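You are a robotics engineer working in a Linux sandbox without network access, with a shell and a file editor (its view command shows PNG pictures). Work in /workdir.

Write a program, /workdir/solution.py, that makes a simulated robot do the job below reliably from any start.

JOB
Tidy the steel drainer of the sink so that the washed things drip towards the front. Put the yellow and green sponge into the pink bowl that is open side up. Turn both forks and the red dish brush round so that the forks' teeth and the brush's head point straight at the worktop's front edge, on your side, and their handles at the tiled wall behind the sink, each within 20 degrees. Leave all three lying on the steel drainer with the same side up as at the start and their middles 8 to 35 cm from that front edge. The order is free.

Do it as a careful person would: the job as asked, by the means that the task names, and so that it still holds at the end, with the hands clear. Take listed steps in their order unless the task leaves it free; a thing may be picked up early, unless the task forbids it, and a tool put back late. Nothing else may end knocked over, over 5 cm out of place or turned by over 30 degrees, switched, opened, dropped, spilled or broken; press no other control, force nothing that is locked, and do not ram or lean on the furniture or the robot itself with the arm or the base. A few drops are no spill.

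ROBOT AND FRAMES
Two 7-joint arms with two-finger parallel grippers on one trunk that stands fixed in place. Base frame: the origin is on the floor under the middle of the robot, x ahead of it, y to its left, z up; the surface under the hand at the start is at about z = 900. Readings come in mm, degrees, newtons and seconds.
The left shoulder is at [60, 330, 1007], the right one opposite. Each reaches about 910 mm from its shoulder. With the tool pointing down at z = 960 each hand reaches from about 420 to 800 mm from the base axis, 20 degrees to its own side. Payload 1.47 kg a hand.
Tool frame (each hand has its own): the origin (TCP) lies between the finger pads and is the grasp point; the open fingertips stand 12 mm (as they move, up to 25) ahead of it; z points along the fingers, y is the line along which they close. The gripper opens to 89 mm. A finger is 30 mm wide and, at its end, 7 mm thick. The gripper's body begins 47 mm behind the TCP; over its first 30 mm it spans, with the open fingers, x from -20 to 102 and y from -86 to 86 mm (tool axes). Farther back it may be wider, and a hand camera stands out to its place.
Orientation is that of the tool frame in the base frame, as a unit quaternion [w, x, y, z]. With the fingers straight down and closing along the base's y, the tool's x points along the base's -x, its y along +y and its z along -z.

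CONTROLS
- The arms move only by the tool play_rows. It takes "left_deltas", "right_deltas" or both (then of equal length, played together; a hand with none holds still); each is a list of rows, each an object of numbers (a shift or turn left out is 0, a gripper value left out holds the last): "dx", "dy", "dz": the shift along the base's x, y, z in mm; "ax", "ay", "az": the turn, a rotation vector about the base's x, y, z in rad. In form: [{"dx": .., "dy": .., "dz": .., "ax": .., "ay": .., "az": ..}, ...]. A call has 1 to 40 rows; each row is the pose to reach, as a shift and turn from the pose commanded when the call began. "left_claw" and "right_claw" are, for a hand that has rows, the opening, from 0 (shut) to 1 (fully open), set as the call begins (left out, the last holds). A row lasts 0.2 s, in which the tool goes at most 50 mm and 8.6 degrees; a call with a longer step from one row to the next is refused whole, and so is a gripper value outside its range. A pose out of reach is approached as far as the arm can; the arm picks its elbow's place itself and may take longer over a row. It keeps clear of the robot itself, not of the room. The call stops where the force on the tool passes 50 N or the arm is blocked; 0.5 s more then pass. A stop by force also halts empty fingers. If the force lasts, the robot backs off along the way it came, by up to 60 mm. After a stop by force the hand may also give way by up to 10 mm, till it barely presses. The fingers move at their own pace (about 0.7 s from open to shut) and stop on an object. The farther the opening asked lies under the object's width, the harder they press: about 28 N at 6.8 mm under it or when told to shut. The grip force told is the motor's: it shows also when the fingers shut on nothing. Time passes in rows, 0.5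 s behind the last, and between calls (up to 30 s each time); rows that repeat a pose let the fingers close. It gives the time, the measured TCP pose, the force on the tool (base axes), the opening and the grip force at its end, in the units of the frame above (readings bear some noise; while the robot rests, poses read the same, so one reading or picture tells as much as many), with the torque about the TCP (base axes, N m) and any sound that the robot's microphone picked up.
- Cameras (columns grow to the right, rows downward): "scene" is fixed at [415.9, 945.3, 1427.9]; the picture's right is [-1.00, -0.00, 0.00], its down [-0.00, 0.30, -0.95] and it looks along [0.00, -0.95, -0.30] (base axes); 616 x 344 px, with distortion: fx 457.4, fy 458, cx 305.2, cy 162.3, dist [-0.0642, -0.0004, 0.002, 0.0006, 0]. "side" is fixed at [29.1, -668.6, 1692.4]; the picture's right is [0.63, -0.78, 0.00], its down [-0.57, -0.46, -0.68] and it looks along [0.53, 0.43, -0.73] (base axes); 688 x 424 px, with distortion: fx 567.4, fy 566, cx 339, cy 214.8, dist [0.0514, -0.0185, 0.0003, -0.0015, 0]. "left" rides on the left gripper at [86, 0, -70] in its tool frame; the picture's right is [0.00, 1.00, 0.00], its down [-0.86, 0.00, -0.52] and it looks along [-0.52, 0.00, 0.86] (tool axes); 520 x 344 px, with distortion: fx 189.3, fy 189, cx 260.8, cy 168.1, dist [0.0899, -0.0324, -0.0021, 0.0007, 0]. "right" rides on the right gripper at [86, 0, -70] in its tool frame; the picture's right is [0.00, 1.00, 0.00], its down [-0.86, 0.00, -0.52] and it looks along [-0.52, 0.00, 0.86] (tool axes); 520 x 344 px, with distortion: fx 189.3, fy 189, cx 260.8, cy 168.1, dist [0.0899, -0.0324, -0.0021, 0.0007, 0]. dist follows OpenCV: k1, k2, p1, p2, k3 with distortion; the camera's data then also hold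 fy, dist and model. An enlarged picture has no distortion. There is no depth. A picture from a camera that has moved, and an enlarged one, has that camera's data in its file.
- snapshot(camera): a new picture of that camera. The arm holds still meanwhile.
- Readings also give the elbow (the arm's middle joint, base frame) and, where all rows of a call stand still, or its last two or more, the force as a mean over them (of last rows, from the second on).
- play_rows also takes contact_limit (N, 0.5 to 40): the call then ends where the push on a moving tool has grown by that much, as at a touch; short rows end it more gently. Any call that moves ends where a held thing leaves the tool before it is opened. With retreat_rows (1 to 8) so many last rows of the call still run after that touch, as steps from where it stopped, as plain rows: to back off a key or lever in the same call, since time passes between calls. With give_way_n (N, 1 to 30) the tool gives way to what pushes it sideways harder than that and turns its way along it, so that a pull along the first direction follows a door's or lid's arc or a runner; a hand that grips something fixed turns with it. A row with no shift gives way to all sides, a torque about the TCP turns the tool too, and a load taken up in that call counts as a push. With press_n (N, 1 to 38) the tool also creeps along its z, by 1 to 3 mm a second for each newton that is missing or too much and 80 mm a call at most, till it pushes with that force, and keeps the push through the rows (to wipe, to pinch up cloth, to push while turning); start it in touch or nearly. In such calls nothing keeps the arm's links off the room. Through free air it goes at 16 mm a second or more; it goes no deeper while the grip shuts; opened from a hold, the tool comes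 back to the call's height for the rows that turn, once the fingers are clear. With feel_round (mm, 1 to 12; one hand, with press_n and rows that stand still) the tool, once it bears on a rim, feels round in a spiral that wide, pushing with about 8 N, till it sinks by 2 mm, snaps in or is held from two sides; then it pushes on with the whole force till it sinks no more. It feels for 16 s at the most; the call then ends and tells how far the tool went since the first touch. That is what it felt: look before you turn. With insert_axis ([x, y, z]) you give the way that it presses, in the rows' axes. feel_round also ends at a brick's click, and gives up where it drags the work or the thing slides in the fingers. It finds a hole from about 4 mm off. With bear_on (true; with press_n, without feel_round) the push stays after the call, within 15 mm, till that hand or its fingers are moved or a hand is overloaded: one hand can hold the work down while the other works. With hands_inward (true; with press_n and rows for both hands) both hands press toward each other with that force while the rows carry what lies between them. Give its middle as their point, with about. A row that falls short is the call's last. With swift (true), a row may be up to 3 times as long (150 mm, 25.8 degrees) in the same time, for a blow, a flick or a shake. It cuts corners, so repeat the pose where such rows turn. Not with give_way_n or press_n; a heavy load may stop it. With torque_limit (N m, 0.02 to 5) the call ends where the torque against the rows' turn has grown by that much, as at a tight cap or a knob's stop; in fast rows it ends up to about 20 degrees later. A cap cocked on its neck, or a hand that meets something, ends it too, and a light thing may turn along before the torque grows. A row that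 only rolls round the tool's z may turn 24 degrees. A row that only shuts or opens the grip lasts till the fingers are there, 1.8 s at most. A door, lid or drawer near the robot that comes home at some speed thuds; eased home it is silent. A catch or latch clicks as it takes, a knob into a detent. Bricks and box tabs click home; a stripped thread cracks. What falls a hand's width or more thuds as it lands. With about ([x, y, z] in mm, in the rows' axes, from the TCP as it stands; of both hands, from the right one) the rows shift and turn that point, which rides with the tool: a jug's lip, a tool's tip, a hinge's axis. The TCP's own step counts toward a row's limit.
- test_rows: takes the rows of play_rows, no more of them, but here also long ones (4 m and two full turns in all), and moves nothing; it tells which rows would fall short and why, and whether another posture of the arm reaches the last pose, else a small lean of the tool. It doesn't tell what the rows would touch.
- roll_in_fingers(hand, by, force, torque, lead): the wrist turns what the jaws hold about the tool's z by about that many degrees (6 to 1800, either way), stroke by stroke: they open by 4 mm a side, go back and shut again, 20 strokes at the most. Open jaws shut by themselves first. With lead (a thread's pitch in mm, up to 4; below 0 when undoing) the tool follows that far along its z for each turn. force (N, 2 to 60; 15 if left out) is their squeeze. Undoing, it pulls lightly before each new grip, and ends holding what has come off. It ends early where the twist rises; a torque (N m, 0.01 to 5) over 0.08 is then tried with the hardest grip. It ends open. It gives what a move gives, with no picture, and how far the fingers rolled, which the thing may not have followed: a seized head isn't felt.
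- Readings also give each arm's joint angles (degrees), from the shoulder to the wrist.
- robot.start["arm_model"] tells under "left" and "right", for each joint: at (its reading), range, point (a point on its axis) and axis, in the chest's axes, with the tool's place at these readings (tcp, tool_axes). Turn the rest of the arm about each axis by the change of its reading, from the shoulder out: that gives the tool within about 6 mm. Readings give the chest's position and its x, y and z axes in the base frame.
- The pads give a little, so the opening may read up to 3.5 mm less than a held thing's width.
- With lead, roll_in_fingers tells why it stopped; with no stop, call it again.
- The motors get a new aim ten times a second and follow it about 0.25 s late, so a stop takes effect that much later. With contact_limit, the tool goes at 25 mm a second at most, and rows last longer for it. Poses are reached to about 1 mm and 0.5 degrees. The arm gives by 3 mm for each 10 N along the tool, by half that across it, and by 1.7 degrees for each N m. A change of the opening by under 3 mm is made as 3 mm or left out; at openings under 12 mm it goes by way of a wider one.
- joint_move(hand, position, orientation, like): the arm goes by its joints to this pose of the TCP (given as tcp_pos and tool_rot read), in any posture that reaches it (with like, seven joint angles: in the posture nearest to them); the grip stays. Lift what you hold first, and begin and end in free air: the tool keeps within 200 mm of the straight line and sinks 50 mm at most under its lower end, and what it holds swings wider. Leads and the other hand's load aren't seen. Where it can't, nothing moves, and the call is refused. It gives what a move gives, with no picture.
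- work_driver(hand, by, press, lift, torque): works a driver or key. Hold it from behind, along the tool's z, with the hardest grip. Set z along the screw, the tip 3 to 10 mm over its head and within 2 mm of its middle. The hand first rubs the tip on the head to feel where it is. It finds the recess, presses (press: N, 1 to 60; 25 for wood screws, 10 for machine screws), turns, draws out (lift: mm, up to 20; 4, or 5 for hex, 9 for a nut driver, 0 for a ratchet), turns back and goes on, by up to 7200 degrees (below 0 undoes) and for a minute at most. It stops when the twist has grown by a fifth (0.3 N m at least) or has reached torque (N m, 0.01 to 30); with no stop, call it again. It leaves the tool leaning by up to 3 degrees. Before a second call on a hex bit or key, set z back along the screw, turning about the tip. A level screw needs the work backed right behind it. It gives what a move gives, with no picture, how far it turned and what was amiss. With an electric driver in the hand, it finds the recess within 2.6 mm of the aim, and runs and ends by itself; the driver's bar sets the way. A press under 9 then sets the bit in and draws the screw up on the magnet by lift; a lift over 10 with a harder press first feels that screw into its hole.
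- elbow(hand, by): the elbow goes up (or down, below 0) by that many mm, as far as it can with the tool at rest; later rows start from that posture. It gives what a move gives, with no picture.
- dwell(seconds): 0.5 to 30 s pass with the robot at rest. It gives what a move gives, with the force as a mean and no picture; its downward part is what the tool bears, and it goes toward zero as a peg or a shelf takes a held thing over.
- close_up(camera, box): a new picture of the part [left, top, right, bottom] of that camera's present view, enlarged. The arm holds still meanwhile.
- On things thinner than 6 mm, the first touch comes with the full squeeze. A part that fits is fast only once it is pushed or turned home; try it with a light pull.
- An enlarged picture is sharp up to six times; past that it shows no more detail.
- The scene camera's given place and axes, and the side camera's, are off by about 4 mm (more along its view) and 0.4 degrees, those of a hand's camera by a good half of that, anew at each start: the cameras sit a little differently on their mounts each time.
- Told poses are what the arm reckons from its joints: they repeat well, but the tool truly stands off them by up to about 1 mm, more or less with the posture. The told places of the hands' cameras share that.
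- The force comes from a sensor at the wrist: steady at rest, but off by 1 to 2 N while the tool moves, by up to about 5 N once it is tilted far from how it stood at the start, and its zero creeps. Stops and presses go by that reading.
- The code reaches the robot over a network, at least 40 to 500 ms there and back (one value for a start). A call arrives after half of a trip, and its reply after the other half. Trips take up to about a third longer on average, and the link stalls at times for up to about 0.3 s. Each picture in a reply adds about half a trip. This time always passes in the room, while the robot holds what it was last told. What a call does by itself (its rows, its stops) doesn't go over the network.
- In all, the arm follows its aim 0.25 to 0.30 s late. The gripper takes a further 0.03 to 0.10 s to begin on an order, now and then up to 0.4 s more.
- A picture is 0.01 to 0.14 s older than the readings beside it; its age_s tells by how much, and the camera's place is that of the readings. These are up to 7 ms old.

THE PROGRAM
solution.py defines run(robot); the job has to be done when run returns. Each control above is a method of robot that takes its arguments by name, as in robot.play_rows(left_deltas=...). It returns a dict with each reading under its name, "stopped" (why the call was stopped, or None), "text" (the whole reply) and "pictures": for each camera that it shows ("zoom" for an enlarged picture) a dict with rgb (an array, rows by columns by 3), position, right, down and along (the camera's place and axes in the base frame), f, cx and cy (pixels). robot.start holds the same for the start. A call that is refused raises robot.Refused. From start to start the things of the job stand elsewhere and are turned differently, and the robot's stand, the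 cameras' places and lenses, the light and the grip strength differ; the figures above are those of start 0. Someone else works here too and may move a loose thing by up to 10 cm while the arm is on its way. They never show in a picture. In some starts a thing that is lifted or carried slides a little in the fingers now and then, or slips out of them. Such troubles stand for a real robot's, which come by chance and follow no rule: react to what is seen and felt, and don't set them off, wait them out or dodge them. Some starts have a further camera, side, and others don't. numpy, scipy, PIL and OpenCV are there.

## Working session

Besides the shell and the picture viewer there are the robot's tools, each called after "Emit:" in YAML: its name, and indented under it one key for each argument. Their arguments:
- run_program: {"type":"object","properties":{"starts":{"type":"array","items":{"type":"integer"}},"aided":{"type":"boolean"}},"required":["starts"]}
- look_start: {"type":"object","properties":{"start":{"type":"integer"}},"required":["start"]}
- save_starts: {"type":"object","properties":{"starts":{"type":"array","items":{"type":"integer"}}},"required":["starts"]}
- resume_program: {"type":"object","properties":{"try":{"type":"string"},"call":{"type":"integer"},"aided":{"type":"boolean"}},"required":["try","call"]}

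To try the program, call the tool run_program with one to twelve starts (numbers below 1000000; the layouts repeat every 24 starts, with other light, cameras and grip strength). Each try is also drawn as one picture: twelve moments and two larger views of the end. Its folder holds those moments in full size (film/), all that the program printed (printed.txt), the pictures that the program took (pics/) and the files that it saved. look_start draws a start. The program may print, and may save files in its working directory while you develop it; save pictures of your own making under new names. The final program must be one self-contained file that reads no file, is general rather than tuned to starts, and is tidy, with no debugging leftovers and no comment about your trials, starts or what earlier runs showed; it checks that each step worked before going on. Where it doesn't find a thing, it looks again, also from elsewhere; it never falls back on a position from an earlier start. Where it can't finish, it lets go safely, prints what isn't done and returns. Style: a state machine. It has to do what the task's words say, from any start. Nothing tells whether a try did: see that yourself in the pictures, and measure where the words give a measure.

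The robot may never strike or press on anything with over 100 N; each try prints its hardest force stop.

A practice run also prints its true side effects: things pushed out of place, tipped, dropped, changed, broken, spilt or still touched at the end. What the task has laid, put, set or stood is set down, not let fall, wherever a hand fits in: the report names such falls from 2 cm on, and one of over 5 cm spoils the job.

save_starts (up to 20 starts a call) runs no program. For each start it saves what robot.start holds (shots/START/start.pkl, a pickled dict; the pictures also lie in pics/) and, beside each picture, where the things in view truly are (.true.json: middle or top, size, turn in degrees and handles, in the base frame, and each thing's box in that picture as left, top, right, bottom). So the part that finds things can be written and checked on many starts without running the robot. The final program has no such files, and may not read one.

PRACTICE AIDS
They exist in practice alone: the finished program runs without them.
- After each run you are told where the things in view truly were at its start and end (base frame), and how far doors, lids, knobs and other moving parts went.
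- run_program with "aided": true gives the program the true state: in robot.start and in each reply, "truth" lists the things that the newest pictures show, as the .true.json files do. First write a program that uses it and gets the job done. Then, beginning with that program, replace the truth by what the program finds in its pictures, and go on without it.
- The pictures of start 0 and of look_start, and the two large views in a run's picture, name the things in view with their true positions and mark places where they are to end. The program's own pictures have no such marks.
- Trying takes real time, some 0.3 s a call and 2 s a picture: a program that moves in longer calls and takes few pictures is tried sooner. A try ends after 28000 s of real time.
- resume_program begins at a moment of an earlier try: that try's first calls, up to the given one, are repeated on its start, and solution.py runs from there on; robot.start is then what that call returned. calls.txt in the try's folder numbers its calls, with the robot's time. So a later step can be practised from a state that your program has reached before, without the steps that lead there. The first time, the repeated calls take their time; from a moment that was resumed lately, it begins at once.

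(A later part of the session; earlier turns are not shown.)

```bash
cd /workdir && wc -l src/*.py && cat src/a_head.py src/b_shapes.py
```

```text
  149 src/a_head.py
   93 src/b_shapes.py
  267 src/c_vision.py
  205 src/d_plan.py
   93 src/e_arm.py
  243 src/f_job.py
   82 src/z_dev.py
 1132 total
"""Tidies the sink's drainer: the sponge into the open bowl, forks and brush head to the front.

The sink is found first, by matching its outline in the pictures. All else happens in the sink
frame: u runs from the worktop's front edge to the wall, v from the drainer's middle line to the
left, z up from the floor (mm, degrees). A pose of the hand is [u, v, z, yaw, lean]: yaw is where
its camera side points (not wrapped, since the wrist winds up), lean tips the fingers that way.
A thing's place is [u, v, yaw], with yaw pointing from its handle to its head.
"""
from collections import Counter
from contextlib import suppress
from dataclasses import dataclass, replace
from enum import Enum, auto
from itertools import product

import cv2
import numpy as np
from scipy.spatial.distance import cdist
from scipy.spatial.transform import Rotation

# ------------------------------------------------------------------ the furniture and the job

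PLATE_Z = 902.0
PLATE_MIDDLE = np.array([215.0, 0.0])
WORK_AREA = ((-30.0, 580.0), (-400.0, 300.0))    # where loose things are looked for
FORK_AREA = ((0.0, 540.0), (-290.0, 230.0))      # keeps off the bright slats of the rack
FRONT_YAW = 180.0
GOAL_AREA = ((100.0, 330.0), (-145.0, 150.0))    # inside what the job allows, with a margin
GOAL_YAW_SLACK = 12.0

# Straight edges of the steelwork: (axis across the edge, place, from, to, brighter side).
SINK_EDGES = [(0, 64, -165, 165, 1), (0, 65, 195, 850, 1), (0, 2, 200, 700, -1),
              (0, 102, 255, 525, -1), (0, 102, 645, 850, -1), (0, 469, 255, 525, 1),
              (0, 469, 645, 850, 1), (0, 577, 195, 850, -1), (1, -170, 70, 515, 1),
              (1, 173, 85, 555, 1), (1, 209, 145, 430, -1), (1, 567, 145, 430, 1),
              (1, 595, 145, 430, -1)]

FIXED_BOXES = np.array([
    [[620, -2000, 0], [900, 2000, 2500]],        # wall
    [[600, -2000, 0], [900, 2000, 968]],         # upstand
    [[285, -2000, 1465], [900, 2000, 2500]],     # wall cupboards
    [[250, -900, 0], [620, -325, 1050]],         # dish rack
    [[65, 173, 0], [577, 1100, 906]],            # sink rim
], float)
TAP_LINES = [[(586, 144, 905, 17), (586, 144, 1000, 15), (580, 148, 1170, 14), (545, 178, 1212, 14),
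              (470, 238, 1218, 14), (425, 272, 1190, 14), (397, 295, 1145, 14)],
             [(586, 144, 985, 10), (538, 85, 985, 10)]]

BOWL_RADIUS, BOWL_FOOT_RADIUS, BOWL_RIM_Z = 92.0, 34.0, 980.0

# ------------------------------------------------------------------ the robot

SHOULDERS = {"left": (60.0, 330.0, 1007.0), "right": (60.0, -330.0, 1007.0)}
PARKING_X, PARKING_Z = 330.0, 1230.0
UPPER_ARM, FOREARM, FOREARM_KINK = 297.7, 351.2, np.radians(12.7)
WRIST_OFFSET, HAND_LENGTH = 76.0, 247.0
FULL_OPENING = 88.8
TRAVEL_Z = 1140.0                                # fingertips pass over every loose thing
UP = np.array([0.0, 0.0, 1.0])


def fingertip(opening):
    """How far the fingertips stand ahead of the TCP at this opening."""
    return float(np.interp(opening, [0, 18, 40, 53, 71, 89], [24.3, 25.0, 24.0, 22.2, 18.2, 12.0]))


# ------------------------------------------------------------------ geometry

def wrap(degrees):
    return (degrees + 180.0) % 360.0 - 180.0


def unit(vectors):
    return vectors / np.maximum(np.linalg.norm(vectors, axis=-1, keepdims=True), 1e-9)


def heading(degrees):
    return np.stack([np.cos(np.radians(degrees)), np.sin(np.radians(degrees))], -1)


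def bearing(vectors):
    return np.degrees(np.arctan2(vectors[..., 1], vectors[..., 0]))


def within(point, area):
    return all(low <= value <= high for value, (low, high) in zip(point, area))


def placed(points, places):
    """Points (M, 3 or more) of a thing's own frame, for each of its places (..., 3)."""
    places = np.asarray(places, float)[..., None, :]
    cos, sin = np.moveaxis(heading(places[..., 2]), -1, 0)
    out = np.array(np.broadcast_to(points, places.shape[:-2] + points.shape), float)
    out[..., 0] = places[..., 0] + cos * points[:, 0] - sin * points[:, 1]
    out[..., 1] = places[..., 1] + sin * points[:, 0] + cos * points[:, 1]
    return out


def tool_axes(poses):
    """Rotation matrices (..., 3, 3) of hand poses."""
    poses = np.asarray(poses, float)
    ahead = np.concatenate([heading(poses[..., 3]), np.zeros(poses.shape[:-1] + (1,))], -1)
    lean = np.radians(poses[..., 4:5])
    x = np.cos(lean) * ahead + np.sin(lean) * UP
    z = np.sin(lean) * ahead - np.cos(lean) * UP
    return np.stack([x, np.cross(z, x), z], -1)


def raised(pose, height):
    return np.asarray(pose, float) + [0, 0, height, 0, 0]


def at_least(pose, z):
    return raised(pose, max(z - pose[2], 0))


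def steps_along(path, millimetres, degrees):
    """The poses that cut a path into steps no longer than given, without its first pose."""
    out = []
    for begin, end in zip(path[:-1], path[1:]):
        change = np.asarray(end, float) - begin
        count = int(np.ceil(max(np.linalg.norm(change[:3]) / millimetres,
                                np.linalg.norm(change[3:]) / degrees) - 1e-6))
        out += [begin + change * (i + 1) / count for i in range(count)]
    return np.array(out or [path[-1]], float)


def beads(line, spacing):
    """Spheres (x, y, z, radius) strung along a line of such spheres."""
    line = np.array(line, float)
    run = np.r_[0, np.cumsum(np.linalg.norm(np.diff(line[:, :3], axis=0), axis=1))]
    at = np.linspace(0, run[-1], int(np.ceil(run[-1] / spacing)) + 1)
    return np.stack([np.interp(at, run, column) for column in line.T], -1)


class Frame:
    """A frame that stands upright at [x, y, yaw] in the base frame."""

    def __init__(self, place=(0.0, 0.0, 0.0)):
        self.place = np.array(place, float)
        self.origin = np.r_[self.place[:2], 0.0]
        self.axes = Rotation.from_euler("z", self.place[2], degrees=True).as_matrix()

    def inward(self, points):
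        return (np.asarray(points, float) - self.origin) @ self.axes

    def outward(self, points):
        return np.asarray(points, float) @ self.axes.T + self.origin


# ------------------------------------------------------------------ the shapes of the things

@dataclass(frozen=True)
class Shape:
    """Outline rows are (x, y, z, outward x, outward y, room inside, room outside); body is spheres."""
    name: str
    colour: str
    outline: np.ndarray
    body: np.ndarray = None


def long_outline(profile, stations):
    """Both sides and both ends of a thing with rows of (along, half width, z) as its profile."""
    along, half, z = np.array(profile, float).T
    rows = []
    for at in stations:
        width = np.interp(at, along, half)
        slope = (np.interp(at + 1, along, half) - np.interp(at - 1, along, half)) / 2
        rows += [(at, side * width, np.interp(at, along, z), *unit(np.array([-slope, side])), width, 99)
                 for side in (-1, 1)]
    for end, way in ((0, -1), (-1, 1)):
        rows += [(along[end], share * half[end], z[end], way, 0, 99, 99) for share in (-0.4, 0, 0.4)]
    return np.array(rows)


def fork_shape():
    top = 905.0
    solid = long_outline([(-96, 5.7, top), (32, 2.7, top), (46, 11.3, top), (59, 11.3, top)],
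                         [*np.linspace(-91, 27, 13), 36, 41, 48, 55])[:-3]
    tines = []
    for side in (-1, 1):
        tines += [(at, side * 10.8, top + 1, 0, side, 1.3, 99) for at in (66, 78, 90)]
        tines += [(96, side * across, top + 3, 1, 0, 99, 99) for across in (3.1, 9.3)]
        tines += [(72, side * across, top + 1, 0, -side, 1.3, 1.9) for across in (1.9, 8.2)]
    slots = [(59, across, top, 1, 0, 99, 99) for across in (-6.3, 0, 6.3)]
    body = np.vstack([beads([(-91, 0, 904, 6), (36, 0, 904, 5)], 11)]
                     + [beads([(48, across, 904, 6), (91, across, 905, 6)], 11) for across in (-6, 6)])
    return Shape("fork", "steel", np.vstack([solid, tines, slots]), body)


def brush_shape():
    profile = [(-124, 6, 911), (-116, 11, 911), (-60, 12, 917), (-20, 10.5, 925), (20, 9, 933),
               (60, 9, 938), (81, 9.5, 936), (86, 15, 933), (92, 19, 933), (99, 20, 933),
               (106, 19, 934), (113, 14.5, 934), (118, 7, 935)]
    outline = long_outline(profile, [*np.linspace(-114, 70, 13), 88, 95, 103, 111])
    spine = [(at, 0, z, width + 1) for at, width, z in profile[1:7]]
    return Shape("brush", "red", outline, np.vstack([beads(spine, 15), [(99, 0, 922, 26)]]))


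def sponge_shape(name, colour, half_width, top):
    outline = long_outline([(-45, half_width, top - 3), (45, half_width, top - 3)], np.linspace(-34, 34, 5))
    body = [(along, across * (half_width - 13), z, 16)
            for along, across, z in product((-32, 0, 32), (-1, 1), {917, top - 15})]
    return Shape(name, colour, outline, np.array(body, float))


def bowl_shape():
    ways = heading(np.arange(0, 360, 10))
    return Shape("bowl", "pink", np.array([(*(BOWL_RADIUS * way), BOWL_RIM_Z, *way, 99, 99) for way in ways]))


def sink_shape():
    rows = []
    for axis, place, begin, end, brighter in SINK_EDGES:
        for at in np.arange(begin, end, 15):
            rows.append((place, at, PLATE_Z + 1, -brighter, 0, 99, 99) if axis == 0
                        else (at, place, PLATE_Z + 1, 0, -brighter, 99, 99))
    return Shape("sink", "steel", np.array(rows, float))


FORK, BRUSH, BOWL, SINK = fork_shape(), brush_shape(), bowl_shape(), sink_shape()
SPONGE = sponge_shape("sponge", "green", 30, 932)
SPONGE_FLIPPED = sponge_shape("sponge", "yellow", 30, 932)
BOTTLE = Shape("bottle", "lime",
               np.array([(*(radius * way), z) for way in heading(np.arange(0, 360, 45))
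                         for radius, z in ((22, 906), (22, 960), (22, 1020), (11, 1096))]),
               beads([(0, 0, 920, 38), (0, 0, 1025, 38), (0, 0, 1082, 23)], 25))


@dataclass(frozen=True)
class Thing:
    shape: Shape
    place: np.ndarray
    score: float

    @property
    def name(self):
        return self.shape.name

    def spheres(self):
        return placed(self.shape.body, self.place)
```

```bash
cd /workdir && cat src/c_vision.py
```

```text
# ------------------------------------------------------------------ seeing

# colour: (hue window, saturation window, least brightness)
COLOURS = {"red": ((-6, 21), (0.52, 2), 0.24), "pink": ((-55, 10), (0.10, 0.68), 0.33),
           "green": ((88, 160), (0.35, 2), 0.09), "yellow": ((33, 58), (0.55, 2), 0.3),
           "lime": ((60, 90), (0.48, 2), 0.2)}
LEAST_SCORE = {"sink": 0.2, "fork": 0.4, "brush": 0.45, "sponge": 0.45, "bowl": 0.4, "bottle": 0.5}


def finger_blocks(opening):
    """Convex pieces of the gripper that stand in its camera's view, as corners in the tool frame."""
    inner, tip = opening / 2 - 1.5, fingertip(opening)
    blocks = [list(product((-26, 26), (-48, 48), (-44, -100)))]
    for side in (-1, 1):
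        def section(begin, end, z):
            return list(product((-18, 18), (side * (inner + begin), side * (inner + end)), (z,)))
        blocks.append(section(0, 11, tip + 2) + section(0, 17, tip - 36))
        blocks.append(section(0, 22, tip - 33) + section(0, 48, tip - 62) + section(-12, 40, tip - 85))
    return [np.array(block, float) for block in blocks]


class View:
    """A picture with its camera placed in a frame; what the gripper hides reads as NaN."""

    def __init__(self, picture, frame, opening=None, tcp=None, axes=None):
        self.picture = picture
        self.rgb = np.asarray(picture["rgb"], np.float32) / 255
        self.hidden = np.zeros(self.rgb.shape[:2], np.uint8)
        self.maps = {}
        self.set_frame(Frame())
        if opening is not None:
            for block in finger_blocks(opening):
                corners = np.stack(self.project(tcp + block @ axes.T, clip=False), -1)
                cv2.fillConvexPoly(self.hidden, cv2.convexHull(np.round(corners).astype(np.int32)), 1)
        self.set_frame(frame)

    def set_frame(self, frame):
        self.origin = frame.inward(self.picture["position"])
        self.axes = np.array([self.picture[key] for key in ("right", "down", "along")], float) @ frame.axes

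    def project(self, points, clip=True):
        local = ((points - self.origin) @ self.axes.T).astype(np.float32)
        depth = np.maximum(local[..., 2], 1)
        x, y = local[..., 0] / depth, local[..., 1] / depth
        behind = x * x + y * y > 3.2
        r2 = np.minimum(x * x + y * y, 3.2)
        lens = self.picture.get("dist")
        k1, k2, p1, p2, k3 = map(float, np.zeros(5) if lens is None else lens)
        gain = 1 + r2 * (k1 + r2 * (k2 + r2 * k3))
        column = self.picture["f"] * (x * gain + 2 * p1 * x * y + p2 * (r2 + 2 * x * x)) + self.picture["cx"]
        row = (self.picture.get("fy") or self.picture["f"]) * (
            y * gain + p1 * (r2 + 2 * y * y) + 2 * p2 * x * y) + self.picture["cy"]
        if clip:
            column = np.where(behind | (local[..., 2] < 1), -99, column)
        return column.astype(np.float32), row.astype(np.float32)

    def evidence(self, colour):
        """How much each pixel has this colour (0 to 1); for steel, its log brightness."""
        if colour not in self.maps:
            if colour == "steel":
                image = np.log(self.rgb.min(2) + 0.08)
            else:
                hue, saturation, value = cv2.split(cv2.cvtColor(cv2.GaussianBlur(self.rgb, (0, 0), 0.7),
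                                                                cv2.COLOR_RGB2HSV))
                hues, saturations, darkest = COLOURS[colour]
                image = np.clip(((hues[1] - hues[0]) / 2 - np.abs(wrap(hue - sum(hues) / 2))) / 6 + 0.5, 0, 1)
                image *= np.clip(np.minimum(saturation - saturations[0], saturations[1] - saturation) / 0.1 + 0.5, 0, 1)
                image *= np.clip((value - darkest) / (0.5 * darkest) + 0.5, 0, 1)
            self.maps[colour] = np.where(self.hidden, np.nan, image).astype(np.float32)
        return self.maps[colour]

    def sample(self, colour, points):
        """The evidence at points (rows, columns, 3)."""
        return cv2.remap(self.evidence(colour), *self.project(points), cv2.INTER_LINEAR, borderValue=np.nan)


def known_mean(values, axis, least=1):
    """The mean of what is not NaN, counting at least so many values."""
    return np.nansum(values, axis) / np.maximum(np.isfinite(values).sum(axis), least)


def match(views, shape, places, margin, lift=0.0):
    """For each place, how well the pictures show the shape's outline there: 1 at best."""
    edge, outward = shape.outline[:, :3] + lift * UP, np.pad(shape.outline[:, 3:5], ((0, 0), (0, 1)))
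    inner = placed(edge - outward * np.minimum(margin, shape.outline[:, 5:6]), places)
    outer = placed(edge + outward * np.minimum(margin, shape.outline[:, 6:7]), places)
    contrast = np.array([view.sample(shape.colour, inner) - view.sample(shape.colour, outer) for view in views])
    if shape.colour == "steel":
        contrast = np.tanh(contrast / 0.25)
    # Glare and things in the way spoil single views, so the best view of each edge counts extra.
    edges = (np.fmax.reduce(contrast, 0) + known_mean(contrast, 0)) / 2
    return known_mean(edges, 1, 0.7 * len(edge))


def fit(views, shape, place, steps, lift=0.0):
    """Homes in on a shape from a rough place; steps are (along, across, turn, margin)."""
    place = np.array(place, float)
    for *step, margin in steps:
        offsets = np.array(list(product(*[np.arange(-3, 4) * size if size else [0.0] for size in step])))
        places = placed(offsets, place) + [0, 0, place[2]]
        scores = match(views, shape, places, margin, lift)
        place = np.average(places, 0, np.exp((scores - scores.max()) / 0.01))
    return Thing(shape, np.r_[place[:2], wrap(place[2])], float(match(views, shape, [place], margin, lift)[0]))


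FIT_STEPS = {"fork": [(4, 2, 1.5, 4), (1.5, 0.7, 0.5, 2.5)],
             "brush": [(6, 4, 3, 8), (2, 1.2, 0.8, 4)],
             "sponge": [(5, 5, 5, 10), (1.5, 1.5, 1.5, 4)],
             "bowl": [(8, 8, 0, 16), (2, 2, 0, 7)],
             "sink": [(2, 2, 0.3, 4), (0.8, 0.8, 0.1, 3)]}


def refit(views, thing, lift=0.0):
    """The thing as the views show it near its known place, or None."""
    found = fit(views, thing.shape, thing.place, FIT_STEPS[thing.name], lift)
    return found if found.score >= LEAST_SCORE[thing.name] else None


class TopView:
    """A square grid on the worktop's plane, whose pictures can be turned about its middle."""

    def __init__(self, middle, half_size, cell):
        self.middle, self.cell, self.half = np.array(middle, float), cell, int(half_size / cell)
        self.ticks = np.arange(-self.half, self.half + 1) * float(cell)

    def points(self, z):
        along, across = np.meshgrid(self.ticks, self.ticks)
        return np.stack([along + self.middle[0], across + self.middle[1], np.full_like(along, z)], -1)

    def turned(self, image, yaw, outside):
        """The image with its columns counting along that heading and its rows to the left of it."""
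        turn = cv2.getRotationMatrix2D((self.half, self.half), float(yaw), 1.0)
        return cv2.warpAffine(image, turn, image.shape[::-1], borderValue=outside)

    def place(self, row, column, yaw):
        return np.r_[placed(np.array([[self.ticks[column], self.ticks[row]]]), [*self.middle, yaw])[0], yaw]


def find_sink(views):
    """The sink frame's place in the frame of the views, or None."""
    top = TopView((450, 0), 1300, 5)
    slopes = np.zeros((2, len(top.ticks), len(top.ticks)), np.float32)
    for view in views:
        image = cv2.GaussianBlur(view.sample("steel", top.points(PLATE_Z + 1)), (5, 5), 0.9)
        slope = np.array(np.gradient(image)[::-1])
        slopes += np.nan_to_num(slope / (np.hypot(*slope) + 0.08))
    low, size = top.half - 100, 220
    guesses = []
    for yaw in np.arange(-80, 81, 1.0):
        dx, dy = (top.turned(slope, yaw, 0) for slope in slopes)
        cos, sin = heading(yaw)
        sums = [np.cumsum(cos * dx + sin * dy, 0), np.cumsum(cos * dy - sin * dx, 1)]
        total = 0
        for axis, place, begin, end, brighter in SINK_EDGES:
            for at, sign in ((end, brighter), (begin, -brighter)):
                column, row = (low - 20 + round(value / top.cell) for value in ((place, at), (at, place))[axis])
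                total = total + sign * sums[axis][row:row + size - 20, column:column + size - 60]
        row, column = np.unravel_index(np.argmax(total), total.shape)
        guesses.append((total[row, column], yaw, row + low - 20, column + low - 20))
    _, yaw, row, column = max(guesses)
    return refit(views, Thing(SINK, top.place(row, column, yaw), 0.0))


def bright_bars(views, count):
    """Rough places of the clearest thin bright bars on the worktop."""
    top = TopView((240, -20), 390, 1.5)
    points = top.points(905)
    images = [view.sample("steel", points) for view in views]
    best, best_yaw = np.full(points.shape[:2], -1, np.float32), np.zeros(points.shape[:2])
    for yaw in np.arange(0, 180, 3.0):
        ridges = []
        for image in images:
            turned = top.turned(image, yaw, np.nan)
            turned = (turned + np.roll(turned, 1, 0) + np.roll(turned, -1, 0)) / 3
            ridges.append(turned - np.maximum(np.roll(turned, 6, 0), np.roll(turned, -6, 0)))
        ridge = np.clip(np.nan_to_num(np.fmax.reduce(ridges)) / 0.35, -0.5, 1)
        bars = top.turned(cv2.blur(ridge, (81, 1)), -yaw, -1)
        best_yaw[bars > best] = yaw
        best = np.maximum(best, bars)
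    places = []
    for _ in range(count):
        row, column = np.unravel_index(np.argmax(best), best.shape)
        places.append(np.r_[points[row, column, :2], best_yaw[row, column]])
        reach = heading(best_yaw[row, column]) * 45 / top.cell
        cv2.line(best, *(tuple(int(c) for c in (column, row) + way * reach) for way in (-1, 1)), -1, 11)
    return places


def find_forks(views, others):
    """All that looks like a fork and is not one of the other things, the best first."""
    offsets = np.array(list(product(np.arange(-30, 91, 5.0), (-2, 0, 2), (-2, 0, 2))))
    rough = []
    for bar, flip in product(bright_bars(views, 30), (0, 180)):
        places = placed(offsets, bar + [0, 0, flip]) + [0, 0, bar[2] + flip]
        scores = match(views, FORK, places, 4)
        rough.append(Thing(FORK, places[np.argmax(scores)], scores.max()))
    rough.sort(key=lambda thing: -thing.score)
    rough = [fork for fork in rough if not any(coincide(fork, other) for other in others)]
    fitted = [refit(views, thing) for thing in rough[:12]]
    forks = []
    for fork in sorted((f for f in fitted if f and within(f.place, FORK_AREA)), key=lambda f: -f.score):
        if not any(coincide(fork, other) for other in forks):
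            forks.append(fork)
    return forks


def coincide(one, other):
    """Whether two things take up much of the same room."""
    spheres = other.spheres()
    gaps = (cdist(one.spheres()[:, :2], spheres[:, :2]) - spheres[:, 3]).min(1)
    return np.mean(gaps < 3) > 0.3


def area_grid(spacing, z):
    us, vs = np.meshgrid(*(np.arange(low, high, spacing) for low, high in WORK_AREA))
    return np.stack([us, vs, np.full_like(us, z)], -1)


def find_coloured(views, shape, yaws):
    """The best match of a coloured shape in the work area, or None."""
    steps = FIT_STEPS[shape.name]
    spacing = steps[0][3]
    grid = area_grid(spacing, np.median(shape.outline[:, 2]))
    seen = np.nan_to_num(np.fmax.reduce([view.sample(shape.colour, grid) for view in views]))
    cells = 1 + 2 * int(0.7 * np.hypot(*shape.outline[:, :2].T).min() / spacing)    # the middle may be covered
    middles = grid[cv2.dilate(seen, np.ones((cells, cells))) > 0.4][:, :2]
    if not len(middles):
        return None
    rough = []
    for yaw in yaws:
        places = np.pad(middles, ((0, 0), (0, 1)), constant_values=yaw)
        scores = match(views, shape, places, 1.3 * spacing)
        rough.append(Thing(shape, places[np.argmax(scores)], scores.max()))
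    rough.sort(key=lambda thing: -thing.score)
    fitted = [refit(views, thing) for thing in rough[:4]]
    return max(filter(None, fitted), key=lambda thing: thing.score, default=None)


def find_sponge(views):
    sponges = [find_coloured(views, shape, range(0, 180, 15)) for shape in (SPONGE, SPONGE_FLIPPED)]
    return max(filter(None, sponges), key=lambda sponge: sponge.score, default=None)


def find_bottle(views):
    """Where the soap bottle's colour fills its body in every view and ends at its foot, or None."""
    def filled(points):
        seen = [view.sample(BOTTLE.colour, placed(points, middles)) for view in views]
        return known_mean(np.concatenate(seen, 1), 1, len(points))

    middles = area_grid(6, 0).reshape(-1, 3)
    scores = filled(BOTTLE.outline)
    if scores.max() < LEAST_SCORE["bottle"]:
        return None
    scores -= 0.5 * filled(np.array([(*(34 * way), PLATE_Z) for way in heading(np.arange(0, 360, 20))]))
    return Thing(BOTTLE, np.average(middles, 0, np.exp((scores - scores.max()) / 0.03)), float(scores.max()))


def sponge_in_bowl(views, bowl):
    """Whether the sponge shows through the bowl's opening."""
    ticks = np.arange(-80, 81, 4.0)
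    disc = np.array([(a, b, BOWL_RIM_Z) for a, b in product(ticks, ticks) if np.hypot(a, b) < 80])
    points = placed(disc, [bowl.place])
    shares = [known_mean(view.sample("green", points) + view.sample("yellow", points), 1, len(disc))[0]
              for view in views]
    return max(shares) > 0.08
```

```bash
cd /workdir && cat src/d_plan.py src/e_arm.py
```

```text
# ------------------------------------------------------------------ planning

@dataclass(frozen=True)
class Handling:
    """How a kind of thing is gripped; of each choice, the first is the best."""
    offsets: tuple       # along the thing, from its middle
    openings: tuple      # on the way down
    leans: tuple
    tip_z: float         # where the fingertips end up
    squeeze: float       # the opening asked for the grip
    held: tuple          # what the opening reads with the thing in it
    release: float       # the opening that lets it go


HANDLING = {
    "fork": Handling((0, -15, 10, -30, -45), (31, 23, 17), (0, 8, -8), PLATE_Z, 0, (3.5, 15), 28),
    "brush": Handling((-10, -25, 5, -40, 20), (54, 44, 36), (0, 12, -12, 24, -24), 908.5, 0, (12, 32), 48),
    "sponge": Handling((0, -12, 12), (FULL_OPENING, 76), (0, 12, -12, 24, -24), 908.0, 42, (34, 64), 70),
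}
LANES = {"fork": (200.0, 105.0), "brush": (205.0, -70.0)}     # where they are best laid
PIVOTS = [(200, 30), (200, -20), (160, 0), (160, 70), (240, 60), (120, 30), (120, 100), (260, -20)]
HEIGHTS = (0, 12, 25, 45, 70, 85, 110, 150, 190)              # tried in turn above the least one
LIFT, STRADDLE, HOVER = 22.0, 40.0, 100.0                     # heights above a grasp
BOWL_ENTRY_Z = 960.0
WAY_MARGIN = 10.0
MOST_STRETCH, MOST_TWIST = 640.0, 178.0


def hand_spheres(opening):
    """The hand as spheres in the tool frame."""
    inner, tip = opening / 2, fingertip(opening)
    spheres = [(0, 0, -110, 46), (0, 0, -160, 46), (0, 0, -205, 46), (0, 0, -HAND_LENGTH, 50),
               (-47, 0, -107, 30), (50, 0, -90, 25)]
    for side in (-1, 1):
        spheres += [(0, side * 28, -75, 30), (88, side * 18, -76, 27),
                    (0, side * (inner + 27), tip - 68, 17), (0, side * (inner + 12), tip - 46, 15)]
        spheres += [(across, side * (inner + half), tip - back, half + 0.5) for across in (-11, 0, 11)
                    for back, half in ((3, 3.5), (12, 4.5), (22, 6), (32, 7.5))]
    return np.array(spheres, float)


def crowding(gaps, wanted):
    """The cost of having less room than wanted: endless with none."""
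    return np.where(gaps > 0, 4 * np.maximum(1 - gaps / wanted, 0) ** 2, np.inf)


class Room:
    """What the arm can reach from its shoulder, between the furniture and some loose things."""

    def __init__(self, shoulder, things):
        self.shoulder = shoulder
        self.bowls = [thing for thing in things if thing.shape is BOWL]
        self.obstacles = np.vstack([beads(line, 20) for line in TAP_LINES]
                                   + [thing.spheres() for thing in things if thing.shape is not BOWL])

    def posture(self, poses, axes):
        """The wrist, the forearm's direction and whether the joints allow it, with the elbow up."""
        def square_to(vectors, axis):
            return unit(vectors - np.sum(vectors * axis, -1, keepdims=True) * axis)

        flange = poses[:, :3] - HAND_LENGTH * axes[..., 2]
        forearm = unit(flange - self.shoulder)
        for _ in range(3):
            outward = square_to(forearm, axes[..., 2])
            wrist = flange - WRIST_OFFSET * outward
            stretch = np.linalg.norm(wrist - self.shoulder, axis=-1, keepdims=True)
            cosine = (stretch ** 2 + FOREARM ** 2 - UPPER_ARM ** 2) / (2 * stretch * FOREARM)
            bend = np.arccos(np.clip(cosine, -1, 1)) + FOREARM_KINK
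            way = unit(wrist - self.shoulder)
            forearm = np.cos(bend) * way - np.sin(bend) * square_to(UP, way)
        twist = poses[:, 3] - bearing(flange - self.shoulder)
        twist += wrap(bearing(np.einsum("ni,nij->nj", outward, axes)) - twist)
        return wrist, forearm, (stretch[:, 0] < MOST_STRETCH) & (np.abs(twist) < MOST_TWIST)

    def gaps(self, poses, body):
        """The least gap around the arm and the spheres on its tool at each pose; -inf out of reach."""
        poses = np.atleast_2d(poses)
        axes = tool_axes(poses)
        wrist, forearm, allowed = self.posture(poses, axes)
        links = wrist[:, None] - np.array([0, 70, 140, 210])[:, None] * forearm[:, None]
        centres = np.concatenate([poses[:, None, :3] + body[:, :3] @ axes.transpose(0, 2, 1), links], 1)
        points = centres[allowed].reshape(-1, 3)
        nearest = (cdist(points, self.obstacles[:, :3]) - self.obstacles[:, 3]).min(1)
        for low, high in FIXED_BOXES:
            nearest = np.minimum(nearest, np.linalg.norm(points - np.clip(points, low, high), axis=1))
        for bowl in self.bowls:
            wall = np.array([BOWL_RADIUS - BOWL_FOOT_RADIUS, BOWL_RIM_Z - PLATE_Z])
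            radius = np.linalg.norm(points[:, :2] - bowl.place[:2], axis=1)
            local = np.column_stack([radius - BOWL_FOOT_RADIUS, points[:, 2] - PLATE_Z])
            on_wall = np.clip(local @ wall / (wall @ wall), 0, 1)[:, None] * wall
            nearest = np.minimum(nearest, np.linalg.norm(local - on_wall, axis=1) - 3)
        gaps = np.full(len(poses), -np.inf)
        gaps[allowed] = (nearest.reshape(-1, centres.shape[1]) - np.r_[body[:, 3], 65, 58, 58, 58]).min(1)
        return gaps

    def pulled_in(self, pose, body):
        """The first pose with room on the way from this one toward the shoulder; with none, itself."""
        pose = np.asarray(pose, float)
        poses = pose + np.arange(0, 300, 10)[:, None] * np.r_[unit(self.shoulder[:2] - pose[:2]), 0, 0, 0]
        return poses[np.argmax(self.gaps(poses, body) > WAY_MARGIN + 2)]

    def route(self, begin, end, body, least_z):
        """The lowest free way up from one pose, across and down to another, or None."""
        for margin, z in product((WAY_MARGIN, 2), least_z + np.array(HEIGHTS)):
            up, down = at_least(begin, z), at_least(end, z)
            if self.gaps([up, down] if up[2] > begin[2] + 3 else [down], body).min() <= margin:
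                continue
            if self.gaps(steps_along([down, end], 10, 5), body).min() <= 0:
                continue
            pivots = sorted(PIVOTS, key=lambda p: np.hypot(*(up[:2] - p)) + np.hypot(*(down[:2] - p)))
            turn = down[3:] - up[3:]
            detours = [[np.r_[pivot, z, up[3:] + share * turn], np.r_[pivot, z, down[3:] - share * turn]]
                       for pivot in pivots for share in (0, 0.15)]
            for detour in [[], [np.r_[down[:3], up[3:]]], *detours]:
                way = [up, *detour, down]
                if self.gaps(steps_along(way, 15, 7), body).min() > margin:
                    return way
        return None


@dataclass(frozen=True)
class Plan:
    thing: Thing
    grasp: np.ndarray
    opening: float
    way: list = None
    drop: np.ndarray = None
    cost: float = 0.0

    def load(self):
        """The gripped thing's spheres in the tool frame."""
        spheres = self.thing.spheres()
        return np.column_stack([(spheres[:, :3] - self.grasp[:3]) @ tool_axes(self.grasp), spheres[:, 3]])

    def body(self, opening=None):
        """The hand's spheres, by default at its grip, with those of its load."""
        return np.vstack([hand_spheres(opening or np.mean(HANDLING[self.thing.name].held)), self.load()])


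def grasps(room, thing):
    """The ways to grip a thing that have room, as plans without a delivery, the best first."""
    handling = HANDLING[thing.name]
    tip = fingertip(np.mean(handling.held))
    plans = []
    for (i, offset), (j, opening), lean in product(enumerate(handling.offsets), enumerate(handling.openings),
                                                   handling.leans):
        z = handling.tip_z + tip * np.cos(np.radians(lean)) + 15 * np.sin(np.radians(abs(lean)))
        point = thing.place[:2] + offset * heading(thing.place[2])
        poses = np.array([(*point, z, thing.place[2] + turn, lean) for turn in (-360, -180, 0, 180, 360)])
        gaps = np.min([room.gaps(poses + [0, 0, height, 0, 0], hand_spheres(opening))
                       for height in (0, STRADDLE / 2, STRADDLE)], 0)
        costs = 0.25 * i + 0.4 * j + abs(lean) / 8 + np.abs(poses[:, 3]) / 400 + crowding(gaps, 12)
        plans += [Plan(thing, pose, opening, cost=cost) for pose, cost in zip(poses, costs) if np.isfinite(cost)]
    return sorted(plans, key=lambda plan: plan.cost)


def drainer_drops(room, plan):
    """Poses that lay the gripped utensil on the drainer, head to the front, and their costs."""
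    thing, grasp = plan.thing, plan.grasp
    spots = np.array(list(product(np.arange(125, 290, 25.0), np.arange(-135, 136, 10.0), (0, -5, 5), (-360, 0, 360))))
    turns = wrap(FRONT_YAW - thing.place[2]) + spots[:, 2] + spots[:, 3]
    arm = placed((grasp[:2] - thing.place[:2])[None], np.column_stack([spots[:, :2], turns]))[:, 0]
    poses = np.column_stack([arm, np.tile(grasp[2:], (len(spots), 1)) + np.outer(turns, [0, 1, 0])])
    body = plan.body(HANDLING[thing.name].release)
    gaps = np.minimum(room.gaps(poses, body), room.gaps(raised(poses, STRADDLE), body))
    astray = np.abs(spots[:, :2] - LANES[thing.name]) @ [1 / 150, 1 / 120]
    return poses, astray + np.abs(spots[:, 2]) / 8 + np.abs(turns) / 400 + crowding(gaps, 45)


def bowl_drops(room, plan):
    """Poses that bring the gripped sponge into the bowl, and their costs."""
    ways = np.array(list(product(np.arange(-165, 166, 15.0), (0, 10, 20, 28, 36))))
    tilts = ways[:, 1] - plan.grasp[4]
    offset = plan.load()[:, 0].mean()
    points = room.bowls[0].place[:2] + (0.5 * tilts - offset)[:, None] * heading(ways[:, 0])
    poses = np.column_stack([points, np.full(len(ways), BOWL_ENTRY_Z), ways])
    body = hand_spheres(HANDLING["sponge"].release)
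    gaps = np.min([room.gaps(raised(poses, height), body) for height in (0, 35, 70)], 0)
    return poses, np.abs(tilts) / 15 + np.abs(ways[:, 0]) / 200 + crowding(gaps, 20)


def with_delivery(room, plan, begin):
    """The plan with the best drop and a way there from a pose, or None."""
    poses, costs = (bowl_drops if plan.thing.name == "sponge" else drainer_drops)(room, plan)
    for index in np.argsort(costs)[:min(6, np.isfinite(costs).sum())]:
        way = room.route(begin, poses[index], plan.body(), plan.grasp[2] + LIFT)
        if way:
            cost = plan.cost + costs[index] + (way[-1][2] - plan.grasp[2]) / 25
            return replace(plan, way=way, drop=poses[index], cost=cost)
    return None


def plan_for(room, thing):
    """The best whole plan for a thing, or None."""
    best, tries = {}, Counter()
    for grasp in grasps(room, thing):
        side = round(grasp.grasp[3])
        if side not in best and tries[side] < 5:
            tries[side] += 1
            plan = with_delivery(room, grasp, grasp.grasp)
            if plan:
                best[side] = plan
    return min(best.values(), key=lambda plan: plan.cost, default=None)


# ------------------------------------------------------------------ moving

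BRISK, GENTLE, FEELING = (35.0, 8.0), (18.0, 6.0), (4.0, 2.0)     # mm and degrees a row
ROWS_A_CALL = 20                                                  # keeps a call's turn under half a round


class Hitch(Exception):
    """A step did not go as planned."""


def tool_of(reading, hand):
    """A hand's opening, TCP and axes in the base frame."""
    w, *xyz = reading[f"{hand}_tool_rot"]
    return (reading[f"{hand}_opening"], np.array(reading[f"{hand}_tcp_pos"], float),
            Rotation.from_quat([*xyz, w]).as_matrix())


def views_of(reading, frame):
    return [View(picture, frame, *(tool_of(reading, camera) if camera in SHOULDERS else ()))
            for camera, picture in reading["pictures"].items()]


class Arm:
    """One arm, whose poses are given in a frame."""

    def __init__(self, robot, hand):
        self.robot, self.hand = robot, hand
        self.reading = robot.start
        self.frame = Frame()

    @property
    def shoulder(self):
        return self.frame.inward(SHOULDERS[self.hand])

    @property
    def opening(self):
        return self.reading[f"{self.hand}_opening"]

    @property
    def pose(self):
        _, tcp, axes = tool_of(self.reading, self.hand)
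        tcp, axes = self.frame.inward(tcp), self.frame.axes.T @ axes
        last_joint = self.reading[f"{self.hand}_joint angles"][6]
        wound = bearing(tcp - self.shoulder) + (last_joint if self.hand == "left" else -last_joint)
        yaw = wound + wrap(bearing(axes[:, 1]) + 90 - wound)
        return np.r_[tcp, yaw, np.degrees(np.arctan2(axes[2, 0], -axes[2, 2]))]

    def play(self, rows, **options):
        rows = [dict(zip(("dx", "dy", "dz", "ax", "ay", "az"), map(float, row))) for row in rows]
        self.reading = self.robot.play_rows(**{f"{self.hand}_deltas": rows}, **options)
        return self.reading["stopped"]

    def move(self, goal, pace=BRISK, touch=None):
        """Goes straight to a pose. With touch (N) it may end at a contact, and tells whether it did."""
        poses = steps_along([self.pose, goal], *pace)
        for part in np.array_split(poses, np.ceil(len(poses) / ROWS_A_CALL)):
            _, tcp, axes = tool_of(self.reading, self.hand)
            turns = Rotation.from_matrix(self.frame.axes @ tool_axes(part) @ axes.T).as_rotvec()
            stopped = self.play(np.hstack([self.frame.outward(part[:, :3]) - tcp, turns]),
                                **({"contact_limit": touch} if touch else {}))
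            if stopped and touch:
                return True
            if stopped:
                raise Hitch(stopped)
            error = self.pose - part[-1]
            if np.linalg.norm(error[:3]) > 8 or np.abs(error[3:]).max() > 5:
                raise Hitch("the arm fell short of its pose")
        return False

    def follow(self, way, pace=BRISK):
        for pose in way:
            if np.abs(pose - self.pose).max() > 2.5:
                self.move(pose, pace)

    def straighten(self):
        """Brings the elbow back up, since it strays sideways from move to move."""
        ahead = unit(self.pose[:2] - HAND_LENGTH * tool_axes(self.pose)[:2, 2] - self.shoulder[:2])
        elbow = self.frame.inward(self.reading[f"{self.hand}_elbow"]) - self.shoulder
        if abs(ahead[0] * elbow[1] - ahead[1] * elbow[0]) > 40:
            self.reading = self.robot.elbow(hand=self.hand, by=200)

    def grip(self, opening):
        if abs(opening - self.opening) > 3:
            self.play([np.zeros(6)] * 2, **{f"{self.hand}_claw": opening / FULL_OPENING})

    def holds(self, handling):
        low, high = handling.held
        return low < self.opening < high and self.reading[f"{self.hand}_finger_force"] > 3

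    def look(self, camera=None):
        return views_of({**self.reading, **self.robot.snapshot(camera=camera or self.hand)}, self.frame)
```

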